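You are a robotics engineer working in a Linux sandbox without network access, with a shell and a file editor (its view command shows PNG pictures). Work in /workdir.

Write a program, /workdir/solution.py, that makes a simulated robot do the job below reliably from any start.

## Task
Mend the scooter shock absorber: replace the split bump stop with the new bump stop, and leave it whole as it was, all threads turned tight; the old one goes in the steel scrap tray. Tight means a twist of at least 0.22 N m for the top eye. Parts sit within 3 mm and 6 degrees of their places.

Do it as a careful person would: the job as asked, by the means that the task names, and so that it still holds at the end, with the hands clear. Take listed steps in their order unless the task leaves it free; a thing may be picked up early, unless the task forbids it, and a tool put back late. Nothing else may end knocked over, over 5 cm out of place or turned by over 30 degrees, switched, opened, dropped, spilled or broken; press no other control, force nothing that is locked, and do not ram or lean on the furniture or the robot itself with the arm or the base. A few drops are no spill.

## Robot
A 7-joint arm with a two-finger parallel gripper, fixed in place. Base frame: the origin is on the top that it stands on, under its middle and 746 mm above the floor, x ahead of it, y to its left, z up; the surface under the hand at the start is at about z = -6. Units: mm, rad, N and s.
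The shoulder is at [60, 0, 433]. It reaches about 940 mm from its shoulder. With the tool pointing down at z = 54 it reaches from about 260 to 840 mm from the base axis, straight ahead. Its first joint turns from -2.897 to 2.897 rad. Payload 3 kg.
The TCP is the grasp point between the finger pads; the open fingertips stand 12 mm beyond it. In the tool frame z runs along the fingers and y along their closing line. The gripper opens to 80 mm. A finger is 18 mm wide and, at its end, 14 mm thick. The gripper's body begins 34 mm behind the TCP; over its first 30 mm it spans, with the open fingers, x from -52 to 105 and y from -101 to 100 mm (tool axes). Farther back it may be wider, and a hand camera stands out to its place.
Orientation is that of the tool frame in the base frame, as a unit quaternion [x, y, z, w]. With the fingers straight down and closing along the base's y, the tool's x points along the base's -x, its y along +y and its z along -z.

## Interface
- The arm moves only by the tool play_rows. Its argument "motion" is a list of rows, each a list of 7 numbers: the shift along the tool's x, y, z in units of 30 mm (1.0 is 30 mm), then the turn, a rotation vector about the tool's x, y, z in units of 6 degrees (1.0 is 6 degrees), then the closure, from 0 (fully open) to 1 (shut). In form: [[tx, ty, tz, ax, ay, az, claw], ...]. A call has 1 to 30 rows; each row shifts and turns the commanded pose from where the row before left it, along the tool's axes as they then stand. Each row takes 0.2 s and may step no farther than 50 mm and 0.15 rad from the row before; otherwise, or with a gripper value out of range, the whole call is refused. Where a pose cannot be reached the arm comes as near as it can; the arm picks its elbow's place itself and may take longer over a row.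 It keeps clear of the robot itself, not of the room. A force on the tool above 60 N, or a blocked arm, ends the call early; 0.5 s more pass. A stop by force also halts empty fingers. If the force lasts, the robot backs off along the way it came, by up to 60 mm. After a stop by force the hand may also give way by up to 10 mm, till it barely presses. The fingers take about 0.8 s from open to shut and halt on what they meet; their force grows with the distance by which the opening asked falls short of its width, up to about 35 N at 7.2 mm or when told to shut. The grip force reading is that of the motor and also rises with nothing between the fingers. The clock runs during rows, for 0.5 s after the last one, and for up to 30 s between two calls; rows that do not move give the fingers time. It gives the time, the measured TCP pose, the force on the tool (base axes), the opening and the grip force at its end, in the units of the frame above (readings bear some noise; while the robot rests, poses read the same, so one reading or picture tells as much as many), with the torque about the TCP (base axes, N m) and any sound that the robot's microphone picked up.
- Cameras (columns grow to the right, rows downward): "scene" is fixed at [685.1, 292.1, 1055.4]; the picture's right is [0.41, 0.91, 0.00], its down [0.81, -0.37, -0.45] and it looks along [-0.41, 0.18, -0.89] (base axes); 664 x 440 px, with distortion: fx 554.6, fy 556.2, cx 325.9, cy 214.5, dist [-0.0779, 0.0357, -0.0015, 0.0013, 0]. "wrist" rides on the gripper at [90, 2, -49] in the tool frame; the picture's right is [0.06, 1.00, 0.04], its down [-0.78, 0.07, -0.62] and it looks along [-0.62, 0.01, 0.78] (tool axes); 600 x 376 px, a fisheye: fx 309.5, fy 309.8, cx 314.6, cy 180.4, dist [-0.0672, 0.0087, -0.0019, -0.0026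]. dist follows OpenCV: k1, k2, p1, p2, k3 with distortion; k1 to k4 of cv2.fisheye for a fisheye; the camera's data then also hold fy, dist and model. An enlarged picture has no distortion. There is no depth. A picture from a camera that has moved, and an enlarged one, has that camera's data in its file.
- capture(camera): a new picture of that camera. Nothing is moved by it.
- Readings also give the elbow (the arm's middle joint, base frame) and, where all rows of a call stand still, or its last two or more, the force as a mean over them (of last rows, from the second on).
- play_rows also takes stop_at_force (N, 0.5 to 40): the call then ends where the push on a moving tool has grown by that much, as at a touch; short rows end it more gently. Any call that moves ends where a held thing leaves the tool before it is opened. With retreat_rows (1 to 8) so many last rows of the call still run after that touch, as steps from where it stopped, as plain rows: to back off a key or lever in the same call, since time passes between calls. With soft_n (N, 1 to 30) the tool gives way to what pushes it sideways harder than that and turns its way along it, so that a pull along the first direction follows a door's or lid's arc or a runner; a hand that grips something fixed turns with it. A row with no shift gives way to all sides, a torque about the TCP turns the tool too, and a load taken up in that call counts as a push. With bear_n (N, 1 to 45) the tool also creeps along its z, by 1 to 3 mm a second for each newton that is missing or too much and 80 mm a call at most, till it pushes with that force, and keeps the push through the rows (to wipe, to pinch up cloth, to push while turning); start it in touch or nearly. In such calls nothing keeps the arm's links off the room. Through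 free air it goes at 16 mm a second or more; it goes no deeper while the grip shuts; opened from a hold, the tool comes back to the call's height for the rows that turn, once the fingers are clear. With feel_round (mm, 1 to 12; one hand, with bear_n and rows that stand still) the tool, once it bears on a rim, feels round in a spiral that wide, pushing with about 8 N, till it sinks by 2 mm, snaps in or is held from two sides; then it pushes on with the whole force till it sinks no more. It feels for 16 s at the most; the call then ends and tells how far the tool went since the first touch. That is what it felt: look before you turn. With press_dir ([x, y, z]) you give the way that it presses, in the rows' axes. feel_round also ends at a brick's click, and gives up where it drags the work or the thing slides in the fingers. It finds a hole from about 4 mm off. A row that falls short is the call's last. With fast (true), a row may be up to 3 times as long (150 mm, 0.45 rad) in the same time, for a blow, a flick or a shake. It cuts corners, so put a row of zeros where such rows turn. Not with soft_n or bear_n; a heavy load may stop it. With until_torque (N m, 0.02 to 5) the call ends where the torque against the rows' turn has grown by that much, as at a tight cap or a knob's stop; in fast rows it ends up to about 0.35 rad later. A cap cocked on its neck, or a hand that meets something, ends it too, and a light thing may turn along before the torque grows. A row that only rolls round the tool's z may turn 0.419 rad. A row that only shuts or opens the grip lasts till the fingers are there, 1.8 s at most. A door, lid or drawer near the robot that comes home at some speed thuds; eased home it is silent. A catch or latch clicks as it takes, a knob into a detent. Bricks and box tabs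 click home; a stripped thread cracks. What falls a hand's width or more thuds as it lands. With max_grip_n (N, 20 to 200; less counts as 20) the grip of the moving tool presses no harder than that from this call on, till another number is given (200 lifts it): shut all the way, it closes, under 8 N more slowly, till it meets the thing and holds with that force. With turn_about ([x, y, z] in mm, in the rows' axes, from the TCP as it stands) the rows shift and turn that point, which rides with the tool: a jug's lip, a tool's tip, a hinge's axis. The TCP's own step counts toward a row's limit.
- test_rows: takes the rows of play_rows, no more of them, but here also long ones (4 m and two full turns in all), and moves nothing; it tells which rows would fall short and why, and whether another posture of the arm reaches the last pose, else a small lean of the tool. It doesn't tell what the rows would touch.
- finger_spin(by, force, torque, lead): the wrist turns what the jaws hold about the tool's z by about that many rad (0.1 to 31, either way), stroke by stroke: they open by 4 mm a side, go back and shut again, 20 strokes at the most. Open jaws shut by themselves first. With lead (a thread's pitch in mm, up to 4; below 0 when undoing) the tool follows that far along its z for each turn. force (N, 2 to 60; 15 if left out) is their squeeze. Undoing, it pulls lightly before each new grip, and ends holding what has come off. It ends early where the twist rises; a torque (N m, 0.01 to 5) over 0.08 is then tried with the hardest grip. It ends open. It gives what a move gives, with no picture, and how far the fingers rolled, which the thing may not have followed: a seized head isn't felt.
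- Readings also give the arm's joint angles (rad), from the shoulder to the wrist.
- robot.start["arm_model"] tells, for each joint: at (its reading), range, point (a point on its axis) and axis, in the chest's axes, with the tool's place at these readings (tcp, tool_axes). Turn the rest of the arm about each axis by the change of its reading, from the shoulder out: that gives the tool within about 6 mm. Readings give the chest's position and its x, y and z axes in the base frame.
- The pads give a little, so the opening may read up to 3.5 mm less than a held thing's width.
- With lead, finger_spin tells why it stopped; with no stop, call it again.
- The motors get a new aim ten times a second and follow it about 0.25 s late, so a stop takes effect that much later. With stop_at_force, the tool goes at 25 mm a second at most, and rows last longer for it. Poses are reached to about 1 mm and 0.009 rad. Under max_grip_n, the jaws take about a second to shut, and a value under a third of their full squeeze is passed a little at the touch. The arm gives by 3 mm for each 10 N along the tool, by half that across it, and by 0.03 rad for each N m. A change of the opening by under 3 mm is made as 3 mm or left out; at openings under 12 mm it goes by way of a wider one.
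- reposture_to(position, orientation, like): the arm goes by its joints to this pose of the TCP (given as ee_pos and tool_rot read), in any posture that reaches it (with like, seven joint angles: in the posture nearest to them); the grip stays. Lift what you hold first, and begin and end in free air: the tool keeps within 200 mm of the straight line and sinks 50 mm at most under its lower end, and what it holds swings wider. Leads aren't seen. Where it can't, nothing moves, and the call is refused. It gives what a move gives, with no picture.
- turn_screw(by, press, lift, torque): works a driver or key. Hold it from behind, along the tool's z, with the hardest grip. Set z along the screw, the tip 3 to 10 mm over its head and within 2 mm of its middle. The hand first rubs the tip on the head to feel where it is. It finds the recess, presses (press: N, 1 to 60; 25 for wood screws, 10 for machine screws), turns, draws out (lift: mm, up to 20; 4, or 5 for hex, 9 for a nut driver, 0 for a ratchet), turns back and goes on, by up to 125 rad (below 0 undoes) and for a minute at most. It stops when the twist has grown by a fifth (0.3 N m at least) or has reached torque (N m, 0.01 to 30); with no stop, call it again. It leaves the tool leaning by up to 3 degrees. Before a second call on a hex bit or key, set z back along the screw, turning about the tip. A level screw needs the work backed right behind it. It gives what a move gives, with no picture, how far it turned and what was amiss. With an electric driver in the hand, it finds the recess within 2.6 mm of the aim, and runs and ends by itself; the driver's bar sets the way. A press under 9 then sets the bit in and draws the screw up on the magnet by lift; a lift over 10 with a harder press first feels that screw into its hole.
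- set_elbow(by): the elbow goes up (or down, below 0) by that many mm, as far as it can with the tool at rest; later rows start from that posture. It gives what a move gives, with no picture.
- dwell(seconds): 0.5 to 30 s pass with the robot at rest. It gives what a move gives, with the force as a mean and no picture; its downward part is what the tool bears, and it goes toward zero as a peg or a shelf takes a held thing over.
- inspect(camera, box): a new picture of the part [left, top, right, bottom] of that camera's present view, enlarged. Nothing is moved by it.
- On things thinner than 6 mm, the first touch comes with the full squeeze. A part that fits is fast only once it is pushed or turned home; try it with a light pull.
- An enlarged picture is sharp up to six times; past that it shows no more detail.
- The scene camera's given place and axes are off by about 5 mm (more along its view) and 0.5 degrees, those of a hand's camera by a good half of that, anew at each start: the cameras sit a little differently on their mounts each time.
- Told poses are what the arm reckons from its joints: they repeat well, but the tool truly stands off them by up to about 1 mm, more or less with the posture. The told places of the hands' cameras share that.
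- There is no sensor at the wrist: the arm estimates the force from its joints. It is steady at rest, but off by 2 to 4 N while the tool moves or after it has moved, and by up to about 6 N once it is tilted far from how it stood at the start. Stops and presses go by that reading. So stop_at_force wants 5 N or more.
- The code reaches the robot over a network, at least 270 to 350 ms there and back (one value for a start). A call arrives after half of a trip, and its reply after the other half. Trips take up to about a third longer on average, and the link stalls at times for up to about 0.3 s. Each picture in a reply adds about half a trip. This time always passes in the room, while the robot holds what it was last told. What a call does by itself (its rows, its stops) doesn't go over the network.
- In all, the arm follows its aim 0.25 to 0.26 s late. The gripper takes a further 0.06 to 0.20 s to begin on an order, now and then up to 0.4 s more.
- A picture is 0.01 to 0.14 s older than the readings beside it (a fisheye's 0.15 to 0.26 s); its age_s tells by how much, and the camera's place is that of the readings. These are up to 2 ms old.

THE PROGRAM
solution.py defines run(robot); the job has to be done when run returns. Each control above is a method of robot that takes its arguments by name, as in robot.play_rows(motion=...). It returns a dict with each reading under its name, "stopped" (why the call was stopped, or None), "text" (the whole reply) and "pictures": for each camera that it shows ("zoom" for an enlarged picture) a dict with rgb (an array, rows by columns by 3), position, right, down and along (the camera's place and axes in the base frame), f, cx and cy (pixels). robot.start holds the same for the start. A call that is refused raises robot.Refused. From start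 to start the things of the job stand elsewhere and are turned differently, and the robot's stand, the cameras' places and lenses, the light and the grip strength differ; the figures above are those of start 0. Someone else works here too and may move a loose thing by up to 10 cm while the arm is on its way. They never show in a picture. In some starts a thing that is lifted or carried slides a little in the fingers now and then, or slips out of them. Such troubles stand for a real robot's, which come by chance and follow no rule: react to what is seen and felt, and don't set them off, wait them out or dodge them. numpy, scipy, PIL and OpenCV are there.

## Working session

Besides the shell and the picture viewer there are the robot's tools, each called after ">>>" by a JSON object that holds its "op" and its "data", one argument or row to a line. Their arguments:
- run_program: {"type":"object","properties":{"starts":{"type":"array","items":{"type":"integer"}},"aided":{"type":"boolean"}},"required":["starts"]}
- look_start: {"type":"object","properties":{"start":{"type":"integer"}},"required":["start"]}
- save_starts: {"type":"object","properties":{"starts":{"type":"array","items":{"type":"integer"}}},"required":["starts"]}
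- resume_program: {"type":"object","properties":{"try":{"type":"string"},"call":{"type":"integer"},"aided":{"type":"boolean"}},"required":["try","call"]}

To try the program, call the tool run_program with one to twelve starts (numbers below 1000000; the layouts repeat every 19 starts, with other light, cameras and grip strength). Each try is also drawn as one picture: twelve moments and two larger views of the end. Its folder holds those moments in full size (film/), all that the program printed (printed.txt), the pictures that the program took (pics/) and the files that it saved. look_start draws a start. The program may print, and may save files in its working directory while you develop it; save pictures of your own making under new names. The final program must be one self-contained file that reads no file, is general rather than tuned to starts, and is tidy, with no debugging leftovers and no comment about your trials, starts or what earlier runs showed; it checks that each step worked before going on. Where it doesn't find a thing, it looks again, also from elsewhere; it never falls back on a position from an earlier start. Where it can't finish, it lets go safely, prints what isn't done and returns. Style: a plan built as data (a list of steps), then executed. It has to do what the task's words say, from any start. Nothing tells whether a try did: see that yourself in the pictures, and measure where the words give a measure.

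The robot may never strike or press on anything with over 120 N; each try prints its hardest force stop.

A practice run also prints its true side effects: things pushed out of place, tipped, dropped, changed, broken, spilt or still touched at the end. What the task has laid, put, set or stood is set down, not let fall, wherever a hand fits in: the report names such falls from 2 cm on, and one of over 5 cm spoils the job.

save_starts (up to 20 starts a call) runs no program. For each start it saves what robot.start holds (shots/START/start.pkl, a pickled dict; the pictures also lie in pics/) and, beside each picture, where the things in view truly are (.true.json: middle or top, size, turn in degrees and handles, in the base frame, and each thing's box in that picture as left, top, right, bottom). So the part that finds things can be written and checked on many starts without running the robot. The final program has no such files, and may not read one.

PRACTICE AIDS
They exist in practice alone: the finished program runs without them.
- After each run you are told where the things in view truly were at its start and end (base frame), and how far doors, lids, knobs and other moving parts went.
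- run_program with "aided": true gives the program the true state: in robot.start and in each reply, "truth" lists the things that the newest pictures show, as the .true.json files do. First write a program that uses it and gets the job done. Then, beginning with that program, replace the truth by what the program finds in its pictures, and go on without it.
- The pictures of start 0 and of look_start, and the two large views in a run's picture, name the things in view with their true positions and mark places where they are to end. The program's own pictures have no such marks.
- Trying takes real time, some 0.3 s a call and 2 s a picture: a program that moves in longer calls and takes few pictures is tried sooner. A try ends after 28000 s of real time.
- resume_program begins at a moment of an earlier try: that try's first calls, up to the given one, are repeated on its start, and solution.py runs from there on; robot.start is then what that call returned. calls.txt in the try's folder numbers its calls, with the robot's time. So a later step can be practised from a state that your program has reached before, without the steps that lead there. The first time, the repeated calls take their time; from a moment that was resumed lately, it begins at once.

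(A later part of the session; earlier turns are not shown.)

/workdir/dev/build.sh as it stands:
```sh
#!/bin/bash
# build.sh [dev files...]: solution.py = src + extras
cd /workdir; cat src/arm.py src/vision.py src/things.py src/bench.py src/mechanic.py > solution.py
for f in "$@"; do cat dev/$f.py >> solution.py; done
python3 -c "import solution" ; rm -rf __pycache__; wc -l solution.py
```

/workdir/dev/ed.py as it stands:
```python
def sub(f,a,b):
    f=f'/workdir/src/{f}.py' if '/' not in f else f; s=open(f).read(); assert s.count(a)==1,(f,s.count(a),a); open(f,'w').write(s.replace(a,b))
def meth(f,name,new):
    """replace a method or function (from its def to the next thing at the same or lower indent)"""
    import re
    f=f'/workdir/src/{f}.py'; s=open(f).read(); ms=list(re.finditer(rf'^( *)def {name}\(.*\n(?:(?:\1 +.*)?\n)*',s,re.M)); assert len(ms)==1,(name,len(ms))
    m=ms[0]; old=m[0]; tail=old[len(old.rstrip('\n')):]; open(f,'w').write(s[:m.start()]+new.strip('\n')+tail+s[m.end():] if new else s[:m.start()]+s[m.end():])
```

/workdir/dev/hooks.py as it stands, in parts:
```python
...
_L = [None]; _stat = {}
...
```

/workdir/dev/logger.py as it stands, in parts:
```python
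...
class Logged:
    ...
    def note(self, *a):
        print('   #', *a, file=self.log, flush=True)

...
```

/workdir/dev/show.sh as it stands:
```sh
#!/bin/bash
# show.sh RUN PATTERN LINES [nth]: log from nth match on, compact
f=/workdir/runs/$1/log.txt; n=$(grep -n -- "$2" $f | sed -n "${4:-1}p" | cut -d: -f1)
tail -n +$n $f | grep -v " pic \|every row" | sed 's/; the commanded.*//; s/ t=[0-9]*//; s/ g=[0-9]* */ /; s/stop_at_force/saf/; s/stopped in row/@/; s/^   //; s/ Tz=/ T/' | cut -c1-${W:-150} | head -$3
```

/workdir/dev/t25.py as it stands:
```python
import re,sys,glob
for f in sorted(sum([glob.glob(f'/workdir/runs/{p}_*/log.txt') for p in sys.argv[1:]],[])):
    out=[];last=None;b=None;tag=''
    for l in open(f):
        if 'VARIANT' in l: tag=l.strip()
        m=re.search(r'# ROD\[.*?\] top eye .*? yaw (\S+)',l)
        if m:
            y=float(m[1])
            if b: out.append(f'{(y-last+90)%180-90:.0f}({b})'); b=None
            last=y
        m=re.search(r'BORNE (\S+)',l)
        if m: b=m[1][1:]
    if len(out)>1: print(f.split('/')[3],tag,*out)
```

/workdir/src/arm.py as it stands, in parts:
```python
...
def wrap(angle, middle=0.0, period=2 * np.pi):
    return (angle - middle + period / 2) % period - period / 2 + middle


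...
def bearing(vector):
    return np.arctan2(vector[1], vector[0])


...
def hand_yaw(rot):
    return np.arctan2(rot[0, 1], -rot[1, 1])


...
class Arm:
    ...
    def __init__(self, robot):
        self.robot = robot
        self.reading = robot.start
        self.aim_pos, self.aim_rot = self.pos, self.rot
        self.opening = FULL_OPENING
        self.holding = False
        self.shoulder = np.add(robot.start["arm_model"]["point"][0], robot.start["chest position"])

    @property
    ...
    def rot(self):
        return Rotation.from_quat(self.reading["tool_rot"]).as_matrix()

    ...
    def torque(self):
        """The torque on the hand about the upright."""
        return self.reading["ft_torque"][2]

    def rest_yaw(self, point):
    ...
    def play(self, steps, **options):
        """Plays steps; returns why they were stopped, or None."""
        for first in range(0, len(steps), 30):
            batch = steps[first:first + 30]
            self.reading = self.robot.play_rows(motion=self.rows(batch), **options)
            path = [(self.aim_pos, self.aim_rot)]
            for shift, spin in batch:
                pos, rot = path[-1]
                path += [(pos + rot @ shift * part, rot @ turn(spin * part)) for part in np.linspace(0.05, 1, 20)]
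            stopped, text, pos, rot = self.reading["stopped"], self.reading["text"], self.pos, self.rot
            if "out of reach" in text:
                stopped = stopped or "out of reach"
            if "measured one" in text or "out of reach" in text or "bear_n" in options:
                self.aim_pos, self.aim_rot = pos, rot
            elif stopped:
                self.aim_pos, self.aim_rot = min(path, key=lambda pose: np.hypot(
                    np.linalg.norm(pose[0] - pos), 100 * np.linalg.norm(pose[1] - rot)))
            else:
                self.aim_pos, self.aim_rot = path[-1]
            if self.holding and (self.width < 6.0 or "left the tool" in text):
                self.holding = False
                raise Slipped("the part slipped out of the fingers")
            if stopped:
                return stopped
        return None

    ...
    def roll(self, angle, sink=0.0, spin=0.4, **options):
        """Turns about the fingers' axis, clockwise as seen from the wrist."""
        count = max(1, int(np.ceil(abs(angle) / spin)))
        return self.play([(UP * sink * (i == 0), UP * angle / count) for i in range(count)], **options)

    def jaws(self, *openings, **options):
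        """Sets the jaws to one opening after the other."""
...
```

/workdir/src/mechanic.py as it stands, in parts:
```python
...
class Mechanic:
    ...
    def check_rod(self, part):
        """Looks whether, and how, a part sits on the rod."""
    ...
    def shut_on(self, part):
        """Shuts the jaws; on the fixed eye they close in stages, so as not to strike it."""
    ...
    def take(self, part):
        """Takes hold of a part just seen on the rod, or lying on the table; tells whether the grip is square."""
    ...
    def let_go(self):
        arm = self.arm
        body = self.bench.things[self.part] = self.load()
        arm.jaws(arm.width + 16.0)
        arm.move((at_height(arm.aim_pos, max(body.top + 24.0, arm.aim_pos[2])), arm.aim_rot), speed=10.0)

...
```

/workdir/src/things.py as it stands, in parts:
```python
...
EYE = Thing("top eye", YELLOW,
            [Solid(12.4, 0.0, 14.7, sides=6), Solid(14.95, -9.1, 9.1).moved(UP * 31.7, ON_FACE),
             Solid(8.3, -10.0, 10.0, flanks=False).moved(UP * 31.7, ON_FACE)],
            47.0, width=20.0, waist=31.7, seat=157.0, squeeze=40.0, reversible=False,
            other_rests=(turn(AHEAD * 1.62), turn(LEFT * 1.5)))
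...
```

>>> {"op": "run_program", "data": {
  "starts": [39,40,41,42,43,44,45,46,47,48,49,50],
  "aided": true
}}

```text
start 39: the program ran to its end; ended at 1143 s after 554 calls; force stops 0; side effects: none; picture: runs/019_start39/film.png
truly, at the start (base frame, mm): spring seat middle [259.0, 435.0, 66.0], turned 40.0 degrees; new bump stop middle [358.0, 384.0, 8.0], turned 151.0 degrees; coil spring middle [259.0, 435.0, 111.0], turned 40.0 degrees; top plate middle [259.0, 435.0, 157.0], turned 40.0 degrees; top eye middle [259.0, 435.0, 188.0], turned 79.0 degrees; scrap top [382.0, 715.0, 2.0], turned 38.0 degrees; leaflet middle [34.0, 516.0, 127.0], turned 53.0 degrees
truly, at the end (base frame, mm): spring seat middle [259.0, 435.0, 66.0], turned 38.0 degrees; coil spring middle [259.0, 435.0, 111.0], turned 38.0 degrees; top plate middle [259.0, 434.0, 157.0], turned 35.0 degrees; top eye middle [259.0, 435.0, 187.0], turned 41.0 degrees; split bump stop middle [386.0, 723.0, 12.0], turned 37.0 degrees; scrap top [382.0, 715.0, 2.0], turned 38.0 degrees; leaflet middle [34.0, 516.0, 127.0], turned 53.0 degrees
fit the dust sleeve: the part slipped out of the fingers
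The shock absorber is mended.

start 40: the program ran to its end; ended at 1151 s after 569 calls; force stops 0; side effects: none; picture: runs/019_start40/film.png
truly, at the start (base frame, mm): spring seat middle [175.0, 371.0, 56.0], turned 41.0 degrees; new bump stop middle [276.0, 514.0, 1.0], turned 111.0 degrees; coil spring middle [175.0, 371.0, 97.0], turned 41.0 degrees; top plate middle [175.0, 371.0, 140.0], turned 41.0 degrees; top eye middle [175.0, 371.0, 169.0], turned -79.0 degrees; scrap top [319.0, 384.0, -3.0], turned 63.0 degrees; leaflet middle [28.0, 490.0, 122.0], turned 42.0 degrees
truly, at the end (base frame, mm): spring seat middle [176.0, 372.0, 56.0], turned 41.0 degrees; coil spring middle [175.0, 372.0, 97.0], turned 40.0 degrees; top plate middle [175.0, 371.0, 140.0], turned 59.0 degrees; top eye middle [175.0, 371.0, 168.0], turned 41.0 degrees; split bump stop middle [324.0, 391.0, 5.0], turned 28.0 degrees; scrap top [319.0, 384.0, -3.0], turned 63.0 degrees; leaflet middle [28.0, 490.0, 122.0], turned 42.0 degrees; steel scrap tray middle [319.0, 384.0, 5.0], turned 63.0 degrees
The shock absorber is mended.

start 41: the program ran to its end; ended at 1178 s after 606 calls; force stops 0; side effects: none; picture: runs/019_start41/film.png
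truly, at the start (base frame, mm): spring seat middle [175.0, 408.0, 56.0], turned 48.0 degrees; new bump stop middle [317.0, 335.0, -1.0], turned 29.0 degrees; dust sleeve middle [175.0, 408.0, 96.0], turned 48.0 degrees; coil spring middle [175.0, 408.0, 100.0], turned 48.0 degrees; top plate middle [175.0, 408.0, 144.0], turned 48.0 degrees; top eye middle [175.0, 408.0, 173.0], turned 48.0 degrees; scrap top [358.0, 527.0, -6.0], turned -50.0 degrees; steel scrap tray middle [358.0, 527.0, 2.0], turned -50.0 degrees
truly, at the end (base frame, mm): spring seat middle [175.0, 408.0, 56.0], turned 48.0 degrees; dust sleeve middle [176.0, 408.0, 96.0], turned 3.0 degrees; coil spring middle [177.0, 408.0, 100.0], turned 43.0 degrees; top plate middle [176.0, 408.0, 144.0], turned 48.0 degrees; top eye middle [175.0, 408.0, 173.0], turned -134.0 degrees; split bump stop middle [362.0, 537.0, 3.0], turned 37.0 degrees; scrap top [359.0, 527.0, -6.0], turned -50.0 degrees; leaflet middle [-2.0, 637.0, 125.0], turned 53.0 degrees; steel scrap tray middle [359.0, 527.0, 2.0], turned -50.0 degrees
unscrew the top eye: the part slipped out of the fingers
take off the stop ring: the part slipped out of the fingers
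fit the stop ring: the part slipped out of the fingers
fit the dust sleeve: the part slipped out of the fingers
The shock absorber is mended.

start 42: the program ran to its end; ended at 545 s after 271 calls; force stops 0; side effects: none; picture: runs/019_start42/film.png
truly, at the start (base frame, mm): spring seat middle [283.0, 281.0, 59.0], turned 40.0 degrees; new bump stop middle [335.0, 391.0, 1.0], turned -155.0 degrees; dust sleeve middle [283.0, 281.0, 99.0], turned 40.0 degrees; coil spring middle [283.0, 281.0, 103.0], turned 40.0 degrees; top plate middle [283.0, 281.0, 148.0], turned 40.0 degrees; top eye middle [283.0, 281.0, 177.0], turned 40.0 degrees; scrap top [508.0, 321.0, -4.0], turned 104.0 degrees; steel scrap tray middle [508.0, 321.0, 4.0], turned 104.0 degrees
truly, at the end (base frame, mm): spring seat middle [283.0, 281.0, 59.0], turned 40.0 degrees; new bump stop middle [283.0, 280.0, 109.0], turned -128.0 degrees; steel stop ring middle [534.0, 176.0, -3.0], turned -78.0 degrees; dust sleeve middle [474.0, 97.0, 27.0], turned 3.0 degrees; coil spring middle [501.0, 189.0, 31.0], turned 18.0 degrees; top plate middle [383.0, 113.0, -2.0], turned 3.0 degrees; top eye middle [407.0, 205.0, 16.0], turned -150.0 degrees; split bump stop middle [516.0, 326.0, 5.0], turned 19.0 degrees; scrap top [508.0, 321.0, -4.0], turned 104.0 degrees; steel scrap tray middle [508.0, 321.0, 4.0], turned 104.0 degrees; leaflet middle [89.0, 494.0, 128.0], turned 26.0 degrees
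fit the stop ring: the part slipped out of the fingers
fit the stop ring: the hand has no room or no reach there
fit the stop ring: the hand has no room or no reach there
fit the stop ring: the hand has no room or no reach there
fit the stop ring: the hand has no room or no reach there
fit the stop ring: the hand has no room or no reach there
Not done: fit the stop ring; fit the dust sleeve; fit the coil spring; fit the top plate; screw the top eye on tight; take the hand clear

start 43: the program ran to its end; ended at 1263 s after 638 calls; force stops 0; side effects: none; picture: runs/019_start43/film.png
truly, at the start (base frame, mm): spring seat middle [303.0, 276.0, 55.0], turned 39.0 degrees; new bump stop middle [433.0, 443.0, -1.0], turned -39.0 degrees; coil spring middle [303.0, 276.0, 97.0], turned 39.0 degrees; top plate middle [303.0, 276.0, 140.0], turned 39.0 degrees; top eye middle [303.0, 276.0, 169.0], turned 39.0 degrees; scrap top [532.0, 337.0, -6.0], turned 9.0 degrees; steel scrap tray middle [532.0, 337.0, 2.0], turned 9.0 degrees; leaflet middle [60.0, 415.0, 131.0], turned 38.0 degrees
truly, at the end (base frame, mm): spring seat middle [303.0, 276.0, 55.0], turned 39.0 degrees; coil spring middle [304.0, 276.0, 97.0], turned 36.0 degrees; top plate middle [302.0, 276.0, 140.0], turned 74.0 degrees; top eye middle [303.0, 276.0, 169.0], turned 36.0 degrees; split bump stop middle [537.0, 341.0, 3.0], turned 21.0 degrees; scrap top [532.0, 337.0, -6.0], turned 9.0 degrees; leaflet middle [60.0, 415.0, 131.0], turned 38.0 degrees; steel scrap tray middle [532.0, 337.0, 2.0], turned 9.0 degrees
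unscrew the top eye: the part slipped out of the fingers
take off the top plate: the part slipped out of the fingers
The shock absorber is mended.

start 44: the program ran to its end; ended at 1072 s after 548 calls; force stops 0; side effects: none; picture: runs/019_start44/film.png
truly, at the start (base frame, mm): spring seat middle [277.0, 506.0, 60.0], turned 41.0 degrees; new bump stop middle [293.0, 442.0, 3.0], turned -140.0 degrees; dust sleeve middle [277.0, 506.0, 99.0], turned 41.0 degrees; coil spring middle [277.0, 506.0, 103.0], turned 41.0 degrees; top plate middle [277.0, 506.0, 148.0], turned 41.0 degrees; top eye middle [277.0, 506.0, 177.0], turned 41.0 degrees; scrap top [418.0, 668.0, -2.0], turned -105.0 degrees; fork oil bottle cap middle [-348.0, 398.0, 161.0], turned 90.0 degrees; fork oil bottle middle [-348.0, 398.0, 81.0], turned 90.0 degrees
truly, at the end (base frame, mm): spring seat middle [277.0, 506.0, 60.0], turned 41.0 degrees; coil spring middle [277.0, 507.0, 103.0], turned 37.0 degrees; top plate middle [276.0, 506.0, 148.0], turned 42.0 degrees; top eye middle [277.0, 506.0, 177.0], turned 43.0 degrees; split bump stop middle [426.0, 675.0, 7.0], turned 18.0 degrees; scrap top [418.0, 669.0, -2.0], turned -105.0 degrees; steel scrap tray middle [418.0, 669.0, 6.0], turned -105.0 degrees; leaflet middle [83.0, 755.0, 120.0], turned 52.0 degrees
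The shock absorber is mended.

start 45: the program ran to its end; ended at 1588 s after 769 calls; force stops 0; side effects: none; picture: runs/019_start45/film.png
truly, at the start (base frame, mm): spring seat middle [196.0, 340.0, 56.0], turned 43.0 degrees; new bump stop middle [445.0, 502.0, 4.0], turned -142.0 degrees; dust sleeve middle [196.0, 340.0, 93.0], turned 43.0 degrees; coil spring middle [196.0, 340.0, 97.0], turned 43.0 degrees; top plate middle [196.0, 340.0, 139.0], turned 43.0 degrees; top eye middle [196.0, 340.0, 167.0], turned 27.0 degrees; scrap top [294.0, 271.0, -1.0], turned 54.0 degrees; steel scrap tray middle [294.0, 271.0, 7.0], turned 54.0 degrees
truly, at the end (base frame, mm): spring seat middle [196.0, 341.0, 56.0], turned 43.0 degrees; dust sleeve middle [196.0, 340.0, 93.0], turned 45.0 degrees; coil spring middle [196.0, 341.0, 97.0], turned 38.0 degrees; top plate middle [197.0, 340.0, 138.0], turned 41.0 degrees; top eye middle [196.0, 340.0, 166.0], turned 164.0 degrees; split bump stop middle [302.0, 273.0, 7.0], turned -24.0 degrees; scrap top [294.0, 271.0, -1.0], turned 54.0 degrees; steel scrap tray middle [294.0, 271.0, 7.0], turned 54.0 degrees; leaflet middle [119.0, 591.0, 123.0], turned 41.0 degrees
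The shock absorber is mended.

start 46: the program ran to its end; ended at 1268 s after 634 calls; force stops 0; side effects: none; picture: runs/019_start46/film.png
truly, at the start (base frame, mm): spring seat middle [262.0, 388.0, 58.0], turned 50.0 degrees; new bump stop middle [426.0, 481.0, 6.0], turned -125.0 degrees; dust sleeve middle [262.0, 388.0, 94.0], turned 50.0 degrees; coil spring middle [262.0, 388.0, 98.0], turned 50.0 degrees; top plate middle [262.0, 388.0, 138.0], turned 50.0 degrees; top eye middle [262.0, 388.0, 165.0], turned 50.0 degrees; scrap top [492.0, 593.0, 1.0], turned -64.0 degrees; leaflet middle [146.0, 604.0, 127.0], turned 59.0 degrees
truly, at the end (base frame, mm): spring seat middle [262.0, 388.0, 58.0], turned 50.0 degrees; dust sleeve middle [262.0, 387.0, 94.0], turned 48.0 degrees; coil spring middle [261.0, 388.0, 98.0], turned 52.0 degrees; top plate middle [262.0, 387.0, 138.0], turned 57.0 degrees; top eye middle [262.0, 388.0, 165.0], turned 50.0 degrees; split bump stop middle [493.0, 599.0, 10.0], turned 49.0 degrees; scrap top [493.0, 594.0, 1.0], turned -64.0 degrees; leaflet middle [146.0, 604.0, 127.0], turned 59.0 degrees; steel scrap tray middle [493.0, 594.0, 10.0], turned -64.0 degrees
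The shock absorber is mended.

start 47: the program ran to its end; ended at 1694 s after 835 calls; force stops 1, the hardest at 60 N; side effects: none; picture: runs/019_start47/film.png
truly, at the start (base frame, mm): spring seat middle [105.0, 429.0, 61.0], turned 50.0 degrees; new bump stop middle [100.0, 572.0, 4.0], turned -43.0 degrees; coil spring middle [105.0, 429.0, 104.0], turned 50.0 degrees; top plate middle [105.0, 429.0, 148.0], turned 50.0 degrees; top eye middle [105.0, 429.0, 177.0], turned 50.0 degrees; scrap top [328.0, 579.0, -1.0], turned -154.0 degrees
truly, at the end (base frame, mm): spring seat middle [105.0, 429.0, 61.0], turned 50.0 degrees; coil spring middle [106.0, 429.0, 104.0], turned 53.0 degrees; top plate middle [105.0, 429.0, 148.0], turned 45.0 degrees; top eye middle [105.0, 429.0, 177.0], turned 51.0 degrees; split bump stop middle [330.0, 586.0, 8.0], turned 24.0 degrees; scrap top [328.0, 579.0, -1.0], turned -154.0 degrees; leaflet middle [-61.0, 594.0, 139.0], turned 49.0 degrees; steel scrap tray middle [328.0, 579.0, 7.0], turned -154.0 degrees
The shock absorber is mended.

start 48: the program ran to its end; ended at 1045 s after 522 calls; force stops 0; side effects: none; picture: runs/019_start48/film.png
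truly, at the start (base frame, mm): spring seat middle [146.0, 421.0, 57.0], turned 51.0 degrees; new bump stop middle [99.0, 514.0, 3.0], turned -153.0 degrees; dust sleeve middle [146.0, 421.0, 95.0], turned 51.0 degrees; coil spring middle [146.0, 421.0, 99.0], turned 51.0 degrees; top plate middle [146.0, 421.0, 141.0], turned 51.0 degrees; top eye middle [146.0, 421.0, 169.0], turned 51.0 degrees; scrap top [228.0, 568.0, -2.0], turned -173.0 degrees
truly, at the end (base frame, mm): spring seat middle [146.0, 422.0, 57.0], turned 51.0 degrees; dust sleeve middle [146.0, 422.0, 95.0], turned 44.0 degrees; coil spring middle [146.0, 422.0, 99.0], turned 48.0 degrees; top plate middle [146.0, 421.0, 141.0], turned 45.0 degrees; top eye middle [146.0, 421.0, 169.0], turned 53.0 degrees; split bump stop middle [233.0, 577.0, 7.0], turned 29.0 degrees; scrap top [228.0, 568.0, -2.0], turned -173.0 degrees; steel scrap tray middle [228.0, 568.0, 6.0], turned -173.0 degrees; leaflet middle [-89.0, 622.0, 130.0], turned 39.0 degrees
take off the stop ring: the part slipped out of the fingers
The shock absorber is mended.

start 49: the program ran to its end; ended at 1377 s after 701 calls; force stops 0; side effects: none; picture: runs/019_start49/film.png
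truly, at the start (base frame, mm): spring seat middle [308.0, 398.0, 54.0], turned 42.0 degrees; new bump stop middle [455.0, 569.0, 1.0], turned -102.0 degrees; coil spring middle [308.0, 398.0, 95.0], turned 42.0 degrees; top plate middle [308.0, 398.0, 136.0], turned 42.0 degrees; top eye middle [308.0, 398.0, 163.0], turned 42.0 degrees; scrap top [522.0, 509.0, -4.0], turned -45.0 degrees
truly, at the end (base frame, mm): spring seat middle [309.0, 399.0, 54.0], turned 42.0 degrees; coil spring middle [307.0, 399.0, 95.0], turned 36.0 degrees; top plate middle [308.0, 399.0, 136.0], turned 46.0 degrees; top eye middle [308.0, 398.0, 163.0], turned 42.0 degrees; split bump stop middle [524.0, 515.0, 5.0], turned 43.0 degrees; scrap top [522.0, 509.0, -4.0], turned -45.0 degrees; leaflet middle [178.0, 672.0, 128.0], turned 52.0 degrees; steel scrap tray middle [522.0, 509.0, 5.0], turned -45.0 degrees
take off the stop ring: the part slipped out of the fingers
The shock absorber is mended.

start 50: the program ran to its end; ended at 1128 s after 573 calls; force stops 0; side effects: none; picture: runs/019_start50/film.png
truly, at the start (base frame, mm): spring seat middle [299.0, 352.0, 54.0], turned 41.0 degrees; new bump stop middle [434.0, 483.0, 1.0], turned -74.0 degrees; dust sleeve middle [299.0, 352.0, 92.0], turned 41.0 degrees; coil spring middle [299.0, 352.0, 95.0], turned 41.0 degrees; top plate middle [299.0, 352.0, 137.0], turned 41.0 degrees; top eye middle [299.0, 352.0, 165.0], turned 41.0 degrees; scrap top [473.0, 409.0, -4.0], turned 41.0 degrees; leaflet middle [46.0, 467.0, 115.0], turned 51.0 degrees
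truly, at the end (base frame, mm): spring seat middle [299.0, 352.0, 54.0], turned 41.0 degrees; coil spring middle [300.0, 351.0, 95.0], turned 45.0 degrees; top plate middle [300.0, 352.0, 137.0], turned 35.0 degrees; top eye middle [299.0, 352.0, 165.0], turned 45.0 degrees; split bump stop middle [481.0, 414.0, 4.0], turned 15.0 degrees; scrap top [473.0, 409.0, -4.0], turned 41.0 degrees; leaflet middle [46.0, 467.0, 115.0], turned 51.0 degrees; steel scrap tray middle [473.0, 409.0, 4.0], turned 41.0 degrees
The shock absorber is mended.
```

```bash
cd /workdir && python3 dev/t25.py 019; grep SURVEY runs/019_start45/log.txt; W=150 dev/show.sh 019_start45 "STEP screw the top eye" 900 | awk '/saf=6|saf=8|bear|ROD|BORNE|until_torque.*@|STEP/{print}' | cut -c1-130; echo; n=$(grep -n "passed its limit" runs/019_start47/log.txt | head -1 | cut -d: -f1); sed -n "$((n-10)),$((n+3))p" runs/019_start47/log.txt | cut -c1-150
```

```text
019_start39  -76(.63) -75(.63)
019_start40  -68(.51) -69(.58)
019_start41  -10(.53) -13(.57)
019_start43  26(.57) 34(.61) 32(.54)
019_start44  62(.6) 62(.58)
019_start45  -48(.66) -62(.62) 5(.53) -54(.59)
019_start46  -64(.59) -58(.54) -59(.59)
019_start47  -45(.7) -69(.71) -62(.64) -62(.59)
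019_start48  -41(.67) -39(.52)
019_start49  -34(.55) -23(.6) -25(.56)
019_start50  -90(.55) -87(.57)
   # SURVEY tip [196.3,340.3,159.0] level -5.3 scale 0.9504 yaw 43.8 tilt [-0.0003,-0.0009] mount [-3.253,1.032,-4.07,0.004,0.0,0.001]
   # SURVEY err xy [0.3,0.3] level -0.3 plate -0.0 yaw 43.0 leaflet [-1.0,160.0,-4.0] 1.0
# STEP screw the top eye on tight call 318 free_run 15.637337264629245
338 [21] saf=8 p=[196.2,339.7,178.8] y=-111.8 tl=0.2 F=[2.9,-2.5,0.1] T0.44 w=19.1 @ 15: touch
# ROD[0.1,-0.2,3.9] top eye err [0.4,0.1,0.1] yaw 68.5 tilt 0.3 (0.93, 1.0) true [196,340,170] yaw -112 tilt 0
398 [30] until_torque=0.1 p=[196.2,340.2,171.7] y=21.6 tl=0.3 F=[-0.5,-1.1,-1.9] T0.32 w=18.9 @ 2: the torque grew by the amount a
# BORNE 0.66 yaw 20.4
# ROD[0.1,-0.2,-0.2] top eye err [0.4,0.3,0.1] yaw -159.8 tilt 0.3 (0.98, 0.86) true [196,340,166] yaw 20 tilt 0
459 [15] saf=6 p=[196.2,340.2,179.8] y=-87.5 tl=0.3 F=[-1.7,-3.4,-3.0] T0.35 w=18.9 @ 11: touch
# ROD[-0.1,-0.1,4.3] top eye err [0.3,0.2,0.6] yaw 92.8 tilt 0.1 (0.92, 0.9) true [196,340,170] yaw -88 tilt 0
506 [30] until_torque=0.1 p=[196.4,340.1,173.1] y=-75.2 tl=0.2 F=[4.5,4.2,-8.3] T0.11 w=18.9 @ 5: the torque grew by the amount as
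517 [30] until_torque=0.21000000000000002 p=[196.4,340.1,172.0] y=-62.7 tl=0.1 F=[-1.9,-2.1,-1.7] T0.11 w=18.9 @ 2: the torque gre
522 [30] until_torque=0.41000000000000003 p=[196.4,340.2,171.5] y=-149.3 tl=0.2 F=[-1.1,-2.4,-1.6] T0.1 w=18.9 @ 30: the torque gr
# BORNE 0.62 yaw -149.3
# ROD[0.0,-0.0,-0.3] top eye err [0.3,0.4,-0.0] yaw -149.4 tilt 0.3 (0.98, 0.88) true [196,340,166] yaw 31 tilt 0
580 [15] saf=6 p=[196.4,340.0,178.5] y=-73.7 tl=0.1 F=[2.1,-1.0,-0.6] T0.12 w=18.9 @ 10: touch
# ROD[-0.1,-0.1,4.1] top eye err [0.3,0.3,0.4] yaw 106.9 tilt 0.1 (0.98, 0.89) true [196,340,170] yaw -74 tilt 0
627 [30] until_torque=0.13 p=[196.3,340.2,173.3] y=-66.1 tl=0.4 F=[-0.5,-3.2,2.0] T0.08 w=18.9 @ 2: the torque grew by the amount 
# BORNE 0.53 yaw -68.2
# ROD[-0.1,-0.0,0.6] top eye err [0.3,0.3,0.9] yaw 112.1 tilt 0.2 (0.97, 0.89) true [196,340,166] yaw -68 tilt 0
680 [15] saf=6 p=[196.1,340.1,179.1] y=38.6 tl=0.1 F=[-1.8,-2.1,0.3] T0.46 w=18.9 @ 10: touch
# ROD[0.2,-0.0,3.8] top eye err [0.5,0.4,0.1] yaw -141.5 tilt 0.3 (0.99, 0.88) true [196,340,170] yaw 39 tilt 0
723 [30] until_torque=0.31 p=[196.0,339.5,173.7] y=-113.3 tl=0.4 F=[0.5,-3.6,-0.7] T0.47 w=18.9 @ 30: the torque grew by the amoun
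733 [30] until_torque=0.35 p=[196.1,340.8,173.3] y=-62.6 tl=0.0 F=[-3.4,-3.0,3.2] T0.38 w=18.9 @ 30: the torque grew by the amount
744 [30] until_torque=0.1 p=[196.2,340.3,172.4] y=16.7 tl=0.1 F=[1.4,0.0,-2.0] T0.34 w=18.9 @ 3: the torque grew by the amount ask
749 [30] until_torque=0.12 p=[196.2,340.3,172.4] y=3.9 tl=0.1 F=[-3.5,-7.2,7.9] T0.22 w=18.9 @ 5: the torque grew by the amount as
760 [30] until_torque=0.22999999999999998 p=[196.1,340.1,171.9] y=-12.9 tl=0.2 F=[-1.5,0.1,-1.7] T0.01 w=18.9 @ 15: the torque gre
# BORNE 0.59 yaw -15.7
# ROD[0.0,-0.1,-0.2] top eye err [0.4,0.3,0.1] yaw 164.8 tilt 0.3 (1.0, 0.79) true [196,340,166] yaw 164 tilt 0
# STEP take the hand clear call 768 free_run 15.637337264629245

   # CHOSE [104.7,428.3,134.6] twist 0.0 lean 0.0 open 37 room 94 
227 [6] t=476 p=[104.3,427.8,212.4] y=-95.9 tl=0.2 F=[-1.0,-0.3,1.7] Tz=0.27 w=20.9 g=17 
228 pic wrist zoom
   # HAND[0.4,0.3,0.2]-0.4 new bump stop err [0.1,-0.7,-0.4] yaw -46.8 tilt 0.3 (0.85, 0.95) true [104,429,200] yaw -90 tilt 0
229 [6] t=479 p=[104.1,428.0,210.9] y=-95.9 tl=0.2 F=[-0.1,0.4,0.3] Tz=0.23 w=20.9 g=17 
230 [3] stop_at_force=10 t=480 p=[104.3,428.6,203.2] y=-95.9 tl=0.2 F=[0.1,0.5,-0.6] Tz=0.13 w=20.9 g=17 
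231 [2] stop_at_force=10 t=482 p=[105.1,428.2,199.7] y=-95.9 tl=0.3 F=[0.2,-0.1,0.0] Tz=0.15 w=20.9 g=18 
232 [3] stop_at_force=10 t=483 p=[105.2,428.6,193.2] y=-95.9 tl=0.7 F=[-1.0,0.8,0.7] Tz=0.31 w=20.9 g=18 
233 [21] stop_at_force=8 t=486 p=[105.5,428.6,173.9] y=-95.9 tl=0.6 F=[0.1,0.2,-1.4] Tz=0.03 w=23.0 g=24 stopped in row 9: touch
234 [15] stop_at_force=8 t=487 p=[105.5,428.6,173.7] y=-95.9 tl=0.6 F=[0.8,0.1,-0.7] Tz=-0.03 w=23.2 g=22 stopped in row 2: touch
235 [3] bear_n=8 feel_round=3 press_dir=[0.007441274820444632,0.0016257758662536642,0.9999709917201977] t=492 p=[105.0,428.4,132.1] y=-95.9 tl=0.6 F=[
236 [2] stop_at_force=8 t=493 p=[105.5,428.3,133.9] y=-95.9 tl=0.6 F=[-0.3,0.1,0.2] Tz=-0.18 w=23.1 g=22 
   # > let_go
237 [1] t=494 p=[105.4,428.3,133.8] y=-95.9 tl=0.6 F=[-0.4,0.1,0.3] Tz=-0.2 w=39.1 g=0 
```

```bash
cd /workdir && cat > dev/t29.py <<'EOF'
import re,sys,glob,numpy as np
import cv2
runs=sys.argv[1:]
W,H=1300,170
im=np.full((H*len(runs),W,3),255,np.uint8)
for k,r in enumerate(runs):
    D=[];on=0
    for l in open(f'/workdir/runs/{r}/log.txt'):
        if 'STEP screw' in l: on=1
        m=re.search(r't=(\d+) .*Tz=(\S+) w=(\S+) g=(\d+)',l)
        if m and on: D.append((int(m[1]),float(m[2]),int(m[4])>10))
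        if 'BORNE' in l: D[-1]=(*D[-1][:2],2)
    D=np.array(D,float); X=np.linspace(30,W-5,len(D)).astype(int); Y=lambda v:int(k*H+H*(0.9-v)/1.4)
    for v in (0,.5): cv2.line(im,(0,Y(v)),(W,Y(v)),(180,180,180))
    cv2.putText(im,r,(2,k*H+12),0,.45,(0,0,0))
    for i in range(len(D)):
        if i: cv2.line(im,(X[i-1],Y(D[i-1,1])),(X[i],Y(D[i,1])),(150,150,150))
        cv2.circle(im,(X[i],Y(D[i,1])),2+2*int(D[i,2]==2),[(255,0,0),(0,0,255),(0,160,0)][int(D[i,2])],-1)
cv2.imwrite('/workdir/dev/a.png',im)
EOF
python3 dev/t29.py 019_start45 019_start47 019_start49 019_start46 019_start43; python3 - <<'EOF'
import re,glob,numpy as np
for f in sorted(glob.glob('/workdir/runs/01[4689]_*/log.txt')):
    D=[float(m[1]) for l in open(f) if (m:=re.search(r'tl=0.*Tz=(\S+) w=\S+ g=[0-2] ',l))]
    print(f.split('/')[3][1:].replace('start',''),'%.2f/%.2f'%(np.mean(D),np.std(D)),end='; ')
EOF
```

```text
14_0 0.20/0.13; 14_10 0.04/0.11; 14_11 -0.10/0.06; 14_13 0.09/0.10; 14_14 -0.01/0.07; 14_15 0.09/0.11; 14_18 0.10/0.08; 14_3 -0.01/0.10; 14_4 -0.03/0.07; 14_6 0.04/0.07; 14_8 -0.07/0.08; 14_9 -0.04/0.06; 16_19 -0.00/0.07; 16_21 -0.06/0.09; 16_22 -0.03/0.07; 16_23 -0.03/0.11; 16_24 0.04/0.11; 16_25 0.10/0.08; 16_28 -0.02/0.10; 16_30 0.08/0.07; 16_31 -0.08/0.06; 16_33 0.02/0.08; 16_35 0.01/0.06; 16_36 -0.08/0.07; 18_18 0.12/0.08; 18_21 -0.08/0.09; 18_22 -0.05/0.08; 18_24 0.01/0.12; 18_25 0.12/0.08; 18_28 -0.02/0.08; 18_30 0.09/0.08; 18_31 -0.09/0.07; 18_33 0.01/0.08; 18_35 0.00/0.06; 19_39 -0.11/0.07; 19_40 0.02/0.07; 19_41 -0.09/0.09; 19_42 -0.11/0.14; 19_43 -0.14/0.10; 19_44 -0.03/0.10; 19_45 0.26/0.10; 19_46 0.00/0.09; 19_47 0.14/0.10; 19_48 -0.09/0.06; 19_49 0.11/0.09; 19_50 -0.03/0.08; 
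```

View /workdir/dev/a.png

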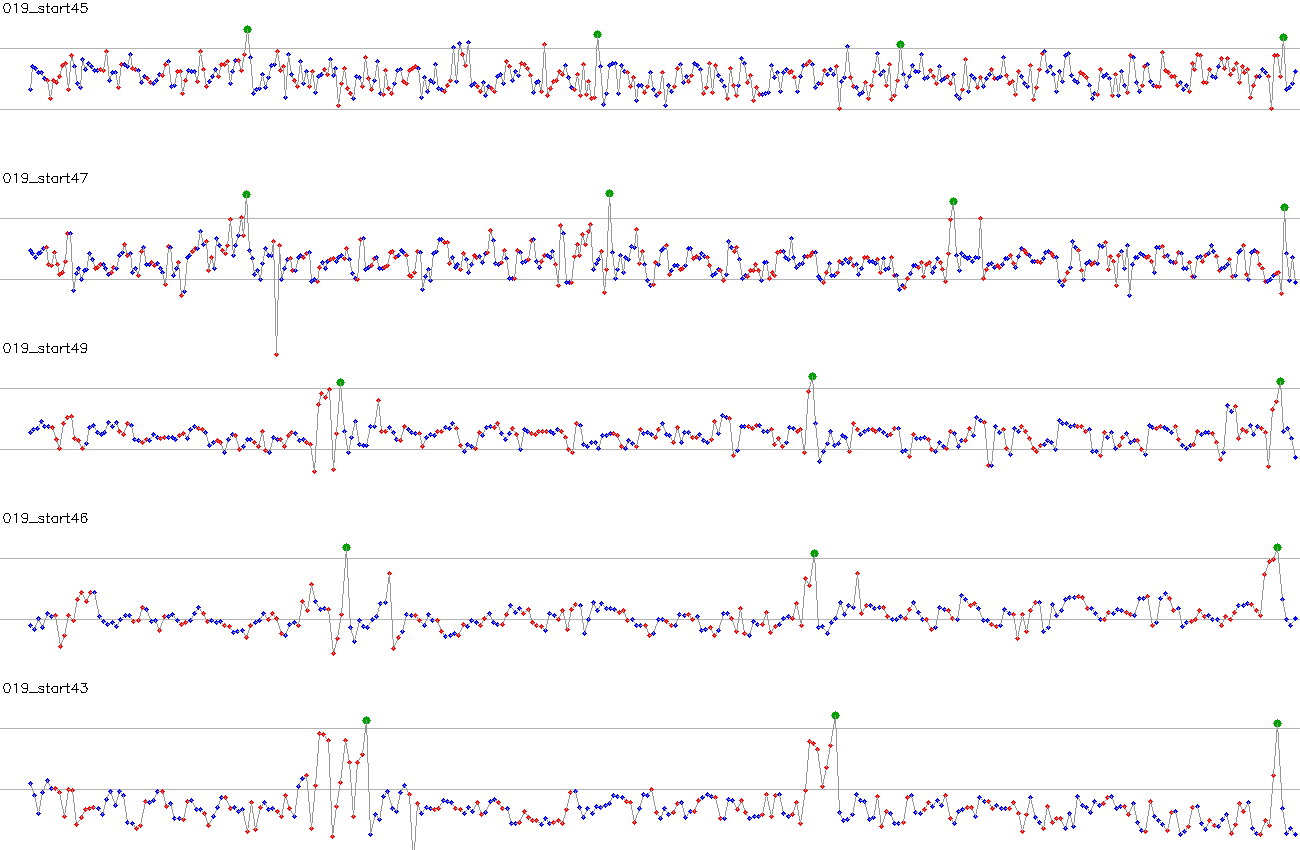

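```bash
cd /workdir && n=$(grep -n BORNE runs/019_start47/log.txt | head -1 | cut -d: -f1); sed -n "$((n-22)),$((n+18))p" runs/019_start47/log.txt | grep -v " pic " | sed 's/ t=[0-9]*//; s/tl=[0-9.]* //; s/stopped in row/@/; s/\(torque=....\)[0-9]*/\1/' | cut -c1-112;  W=150 dev/show.sh 019_start47 "STEP screw the top eye" 32 | tail -12 | cut -c1-120
```

```text
413 [2] p=[104.1,429.1,186.2] y=38.9 F=[0.3,0.6,-0.3] Tz=0.2 w=21.1 g=0 
414 [1] max_grip_n=40.0 p=[104.5,428.8,186.1] y=38.9 F=[1.3,-1.0,0.4] Tz=0.23 w=20.2 g=42 
415 [8] p=[105.0,429.3,185.4] y=-141.5 F=[1.0,-1.8,0.5] Tz=0.25 w=20.2 g=42 
416 [1] p=[104.3,429.8,185.4] y=-140.8 F=[-0.6,-1.1,-0.6] Tz=0.25 w=46.1 g=0 
417 [8] p=[104.0,429.3,185.8] y=39.7 F=[-0.5,1.8,-1.4] Tz=0.39 w=46.1 g=0 
418 [2] p=[104.3,429.3,185.3] y=39.2 F=[0.6,-0.5,-0.3] Tz=0.29 w=21.3 g=1 
419 [1] max_grip_n=40.0 p=[104.7,429.0,185.2] y=39.2 F=[0.7,-0.5,-0.5] Tz=0.31 w=20.2 g=42 
420 [5] p=[104.7,429.3,184.9] y=-59.2 F=[-1.8,0.7,-0.5] Tz=0.07 w=20.2 g=42 
421 [29] until_torque=0.43 p=[105.0,429.2,184.8] y=-141.2 F=[0.5,0.0,0.7] Tz=0.18 w=20.2 g=42 
422 [1] p=[104.2,429.6,184.7] y=-141.2 F=[-2.2,-0.2,0.2] Tz=0.09 w=46.1 g=0 
423 [8] p=[104.4,428.8,184.5] y=39.3 F=[-0.6,0.4,-0.8] Tz=0.34 w=46.1 g=0 
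424 [2] p=[104.5,429.2,184.8] y=38.8 F=[-0.9,-1.1,-0.3] Tz=0.28 w=21.1 g=0 
425 [1] max_grip_n=40.0 p=[104.8,428.9,184.7] y=38.8 F=[1.1,0.9,-1.7] Tz=0.24 w=20.2 g=42 
426 [30] until_torque=0.26 p=[104.8,429.2,184.4] y=-46.9 F=[1.0,-1.8,-1.1] Tz=0.21 w=20.2 g=42 
427 [30] until_torque=0.29 p=[105.0,429.2,184.2] y=-132.8 F=[1.8,-2.6,-0.9] Tz=0.28 w=20.2 g=42 
428 [4] until_torque=0.21 p=[105.2,429.1,184.1] y=-141.0 F=[4.0,0.0,0.1] Tz=0.49 w=20.2 g=42 
429 [1] p=[104.2,429.6,183.9] y=-141.4 F=[-1.2,1.3,0.6] Tz=0.2 w=46.1 g=0 
430 [8] p=[104.1,429.1,184.1] y=39.2 F=[0.2,1.7,1.6] Tz=0.28 w=46.1 g=0 
431 [2] p=[104.3,429.1,184.2] y=38.7 F=[0.0,-0.4,-0.8] Tz=0.36 w=21.4 g=1 
432 [1] max_grip_n=40.0 p=[104.6,428.7,184.2] y=39.0 F=[0.7,-3.1,1.7] Tz=0.51 w=20.2 g=42 
433 [30] until_torque=0.1 p=[104.5,428.7,184.2] y=39.3 F=[0.2,-0.2,-0.1] Tz=0.36 w=20.2 g=42 @ 1: the torque gre
434 [1] p=[104.5,428.7,184.2] y=39.2 F=[-0.4,2.5,-0.4] Tz=0.7 w=20.2 g=42 
   # BORNE 0.7 yaw 39.2
   # > let_go
435 [1] p=[104.6,428.8,184.1] y=38.4 F=[-1.8,0.6,-0.5] Tz=0.24 w=36.1 g=0 
436 [5] p=[104.7,429.1,223.1] y=38.4 F=[-0.5,-0.2,-1.4] Tz=0.17 w=36.1 g=0 
437 [25] p=[105.1,428.2,232.2] y=-96.2 F=[-1.5,1.2,-1.6] Tz=0.04 w=36.1 g=0 
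   # ROD[0.1,-0.1,0.3] top eye err [-0.0,0.0,0.1] yaw -141.2 tilt 0.4 (0.99, 0.87) true [105,429,177] yaw 39 til
   # > take top eye
439 test_rows [9] every row is in reach
   # CHOSE [105.0,429.1,185.4] twist -0.79 lean 0.0 open 45 room 118 
440 [14] p=[104.5,428.4,224.1] y=-141.2 F=[-0.2,0.7,1.4] Tz=0.07 w=45.1 g=0 
441 [6] stop_at_force=10 p=[104.9,428.6,198.9] y=-141.2 F=[-1.7,1.2,1.3] Tz=0.0 w=45.1 g=0 
442 [2] stop_at_force=10 p=[104.8,428.5,194.9] y=-141.2 F=[-0.2,-0.1,1.2] Tz=0.13 w=45.1 g=0 
443 [3] stop_at_force=10 p=[105.3,429.4,189.3] y=-141.2 F=[-1.8,0.4,0.6] Tz=0.25 w=45.1 g=0 
444 [2] stop_at_force=10 p=[105.5,429.4,185.2] y=-141.2 F=[-0.6,1.2,1.5] Tz=0.2 w=45.1 g=0 
445 [2] p=[105.3,429.3,185.0] y=-141.2 F=[-0.7,1.1,1.4] Tz=0.2 w=21.1 g=0 
446 [1] max_grip_n=40.0 p=[105.5,429.2,184.9] y=-141.0 F=[1.4,0.0,0.8] Tz=0.31 w=20.2 g=42 
   # > unscrew 28.089258081643344
447 [5] p=[105.5,429.1,185.0] y=-125.3 F=[-0.8,0.3,0.6] Tz=-0.62 w=20.9 g=42 
363 [3] saf=10 p=[105.6,429.2,215.3] y=-95.8 tl=0.5 F=[-1.7,1.2,1.5] T0.04 w=20.2 
364 [3] saf=10 p=[104.5,429.8,209.3] y=-95.8 tl=0.6 F=[-0.4,0.1,0.2] T0.06 w=20.2 
365 [2] saf=10 p=[104.8,429.8,204.4] y=-95.8 tl=0.5 F=[-0.5,1.5,-0.5] T0.15 w=20.2 
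366 [22] saf=8 p=[104.9,429.6,191.6] y=-95.8 tl=0.5 F=[-0.8,-0.6,0.2] T0.38 w=20.2 @ 15: touch
# > let_go
367 [1] p=[104.9,429.6,191.6] y=-96.0 tl=0.5 F=[-0.9,-0.3,0.0] T0.38 w=36.1 
368 [5] p=[105.3,430.0,230.0] y=-96.0 tl=0.5 F=[-1.4,1.3,-2.8] T-0.09 w=36.1 
369 [6] p=[105.8,428.6,231.8] y=-96.0 tl=0.3 F=[-1.2,1.2,-1.4] T0.05 w=36.1 
# ROD[-0.0,-0.1,6.1] top eye err [-0.4,-0.2,-0.1] yaw 83.9 tilt 0.3 (0.91, 0.98) true [105,429,183] yaw -96 tilt 0
# > take top eye
# CHOSE [104.6,428.8,191.2] twist -0.0 lean 0.0 open 45 room 132 
372 [6] p=[105.4,428.0,230.3] y=-96.0 tl=0.3 F=[-2.0,0.1,-1.4] T0.09 w=45.1 
```

```bash
cd /workdir && python3 - <<'EOF'
import sys; sys.path.insert(0,'/workdir/dev')
from ed import *
sub('arm','''        """The torque on the hand about the upright."""
        return self.reading["ft_torque"][2]
''','''        """The torque on the hand about the upright, less what the empty hand has read lately."""
        return self.reading["ft_torque"][2] - float(np.median(self.idle_torques[-40:]))
''')
sub('arm','''        self.holding = False
        self.shoulder''','''        self.holding = False
        self.idle_torques = []
        self.shoulder''')
sub('arm','''            if self.holding and (self.width < 6.0 or "left the tool" in text):
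''','''            if not self.holding:
                self.idle_torques.append(self.reading["ft_torque"][2])
            elif self.width < 6.0 or "left the tool" in text:
''')
EOF
cat > dev/curve.py <<'EOF'


def _curve(m):
    arm, B = m.arm, m.bench
    def off(): return np.degrees(-wrap(hand_yaw(arm.rot) - bearing(B.base.rot[:, 0]), 0.0, np.pi))
    def tell(tag): _L[0].note('CURVE', tag, round(off(), 1), round(arm.torque, 2), round(np.degrees(wrap(hand_yaw(arm.rot) - hand_yaw(arm.aim_rot))), 2), arm.width)
    m.check_rod(EYE); m.take(EYE); tell('start')
    for _ in range(12): arm.roll(-0.04); tell('undo')
    arm.jaws(45.0)
    for _ in range(8): arm.roll(0.1); arm.roll(-0.1)
    m.shut_on(EYE)
    for level in (0.35, 0.5, 0.5):
        arm.roll(-0.7, spin=0.06)
        arm.roll(1.45, spin=0.05, until_torque=max(level - arm.torque, 0.2)); tell(f'until{level}')
        for _ in range(4): arm.roll(0.015); tell('after')
    arm.roll(-0.7, spin=0.06)
    T = []
    for _ in range(40):
        arm.roll(0.03); tell('step'); T.append(arm.torque)
        if np.mean(T[-3:]) > 1.1: break
    m.let_go(); m.check_rod(EYE)
PLAN = PLAN[:1] + [('curve', _curve)]
ATTEMPTS = 1
EOF
dev/build.sh logger hooks curve
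```

```text
1516 solution.py
```

>>> {"op": "run_program", "data": {
  "starts": [47,49,43,50,46],
  "aided": true
}}

```text
start 47: the program ran to its end; ended at 198 s after 123 calls; force stops 0; side effects: none; picture: runs/020_start47/film.png
truly, at the start (base frame, mm): spring seat middle [105.0, 429.0, 61.0], turned 50.0 degrees; new bump stop middle [100.0, 572.0, 4.0], turned -43.0 degrees; coil spring middle [105.0, 429.0, 104.0], turned 50.0 degrees; top plate middle [105.0, 429.0, 148.0], turned 50.0 degrees; top eye middle [105.0, 429.0, 177.0], turned 50.0 degrees; scrap top [328.0, 579.0, -1.0], turned -154.0 degrees
truly, at the end (base frame, mm): spring seat middle [105.0, 429.0, 61.0], turned 50.0 degrees; new bump stop middle [100.0, 572.0, 4.0], turned -43.0 degrees; coil spring middle [105.0, 429.0, 104.0], turned 49.0 degrees; top plate middle [105.0, 429.0, 148.0], turned 51.0 degrees; top eye middle [105.0, 429.0, 177.0], turned 17.0 degrees; scrap top [328.0, 579.0, -1.0], turned -154.0 degrees; leaflet middle [-61.0, 594.0, 139.0], turned 49.0 degrees; steel scrap tray middle [328.0, 579.0, 7.0], turned -154.0 degrees
The shock absorber is mended.

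start 49: the program ran to its end; ended at 191 s after 125 calls; force stops 0; side effects: none; picture: runs/020_start49/film.png
truly, at the start (base frame, mm): spring seat middle [308.0, 398.0, 54.0], turned 42.0 degrees; new bump stop middle [455.0, 569.0, 1.0], turned -102.0 degrees; coil spring middle [308.0, 398.0, 95.0], turned 42.0 degrees; top plate middle [308.0, 398.0, 136.0], turned 42.0 degrees; top eye middle [308.0, 398.0, 163.0], turned 42.0 degrees; scrap top [522.0, 509.0, -4.0], turned -45.0 degrees
truly, at the end (base frame, mm): spring seat middle [308.0, 399.0, 54.0], turned 46.0 degrees; new bump stop middle [455.0, 569.0, 1.0], turned -102.0 degrees; coil spring middle [307.0, 399.0, 95.0], turned 45.0 degrees; top plate middle [308.0, 399.0, 136.0], turned 45.0 degrees; top eye middle [308.0, 398.0, 163.0], turned 2.0 degrees; scrap top [522.0, 509.0, -4.0], turned -45.0 degrees; steel scrap tray middle [522.0, 509.0, 5.0], turned -45.0 degrees; leaflet middle [178.0, 672.0, 128.0], turned 52.0 degrees
The shock absorber is mended.

start 43: the program ran to its end; ended at 188 s after 125 calls; force stops 0; side effects: none; picture: runs/020_start43/film.png
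truly, at the start (base frame, mm): spring seat middle [303.0, 276.0, 55.0], turned 39.0 degrees; new bump stop middle [433.0, 443.0, -1.0], turned -39.0 degrees; coil spring middle [303.0, 276.0, 97.0], turned 39.0 degrees; top plate middle [303.0, 276.0, 140.0], turned 39.0 degrees; top eye middle [303.0, 276.0, 169.0], turned 39.0 degrees; scrap top [532.0, 337.0, -6.0], turned 9.0 degrees; steel scrap tray middle [532.0, 337.0, 2.0], turned 9.0 degrees; leaflet middle [60.0, 415.0, 131.0], turned 38.0 degrees
truly, at the end (base frame, mm): spring seat middle [303.0, 276.0, 55.0], turned 39.0 degrees; new bump stop middle [433.0, 443.0, -1.0], turned -39.0 degrees; coil spring middle [303.0, 276.0, 97.0], turned 39.0 degrees; top plate middle [303.0, 277.0, 140.0], turned 35.0 degrees; top eye middle [303.0, 276.0, 169.0], turned 4.0 degrees; scrap top [532.0, 337.0, -6.0], turned 9.0 degrees; leaflet middle [60.0, 415.0, 131.0], turned 38.0 degrees; steel scrap tray middle [532.0, 337.0, 2.0], turned 9.0 degrees
The shock absorber is mended.

start 50: the program ran to its end; ended at 187 s after 123 calls; force stops 0; side effects: none; picture: runs/020_start50/film.png
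truly, at the start (base frame, mm): spring seat middle [299.0, 352.0, 54.0], turned 41.0 degrees; new bump stop middle [434.0, 483.0, 1.0], turned -74.0 degrees; dust sleeve middle [299.0, 352.0, 92.0], turned 41.0 degrees; coil spring middle [299.0, 352.0, 95.0], turned 41.0 degrees; top plate middle [299.0, 352.0, 137.0], turned 41.0 degrees; top eye middle [299.0, 352.0, 165.0], turned 41.0 degrees; scrap top [473.0, 409.0, -4.0], turned 41.0 degrees; leaflet middle [46.0, 467.0, 115.0], turned 51.0 degrees
truly, at the end (base frame, mm): spring seat middle [299.0, 352.0, 54.0], turned 41.0 degrees; new bump stop middle [434.0, 483.0, 1.0], turned -74.0 degrees; coil spring middle [299.0, 352.0, 95.0], turned 41.0 degrees; top plate middle [299.0, 352.0, 137.0], turned 41.0 degrees; top eye middle [299.0, 352.0, 165.0], turned 6.0 degrees; scrap top [473.0, 409.0, -4.0], turned 41.0 degrees; steel scrap tray middle [473.0, 409.0, 4.0], turned 41.0 degrees; leaflet middle [46.0, 467.0, 115.0], turned 51.0 degrees
The shock absorber is mended.

start 46: the program ran to its end; ended at 191 s after 125 calls; force stops 0; side effects: none; picture: runs/020_start46/film.png
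truly, at the start (base frame, mm): spring seat middle [262.0, 388.0, 58.0], turned 50.0 degrees; new bump stop middle [426.0, 481.0, 6.0], turned -125.0 degrees; dust sleeve middle [262.0, 388.0, 94.0], turned 50.0 degrees; coil spring middle [262.0, 388.0, 98.0], turned 50.0 degrees; top plate middle [262.0, 388.0, 138.0], turned 50.0 degrees; top eye middle [262.0, 388.0, 165.0], turned 50.0 degrees; scrap top [492.0, 593.0, 1.0], turned -64.0 degrees; leaflet middle [146.0, 604.0, 127.0], turned 59.0 degrees
truly, at the end (base frame, mm): spring seat middle [262.0, 388.0, 58.0], turned 50.0 degrees; new bump stop middle [426.0, 481.0, 6.0], turned -125.0 degrees; dust sleeve middle [262.0, 388.0, 94.0], turned 50.0 degrees; coil spring middle [262.0, 388.0, 98.0], turned 50.0 degrees; top plate middle [262.0, 388.0, 138.0], turned 50.0 degrees; top eye middle [262.0, 388.0, 165.0], turned 12.0 degrees; scrap top [492.0, 593.0, 1.0], turned -64.0 degrees; leaflet middle [146.0, 604.0, 127.0], turned 59.0 degrees; steel scrap tray middle [492.0, 593.0, 9.0], turned -64.0 degrees
The shock absorber is mended.
```

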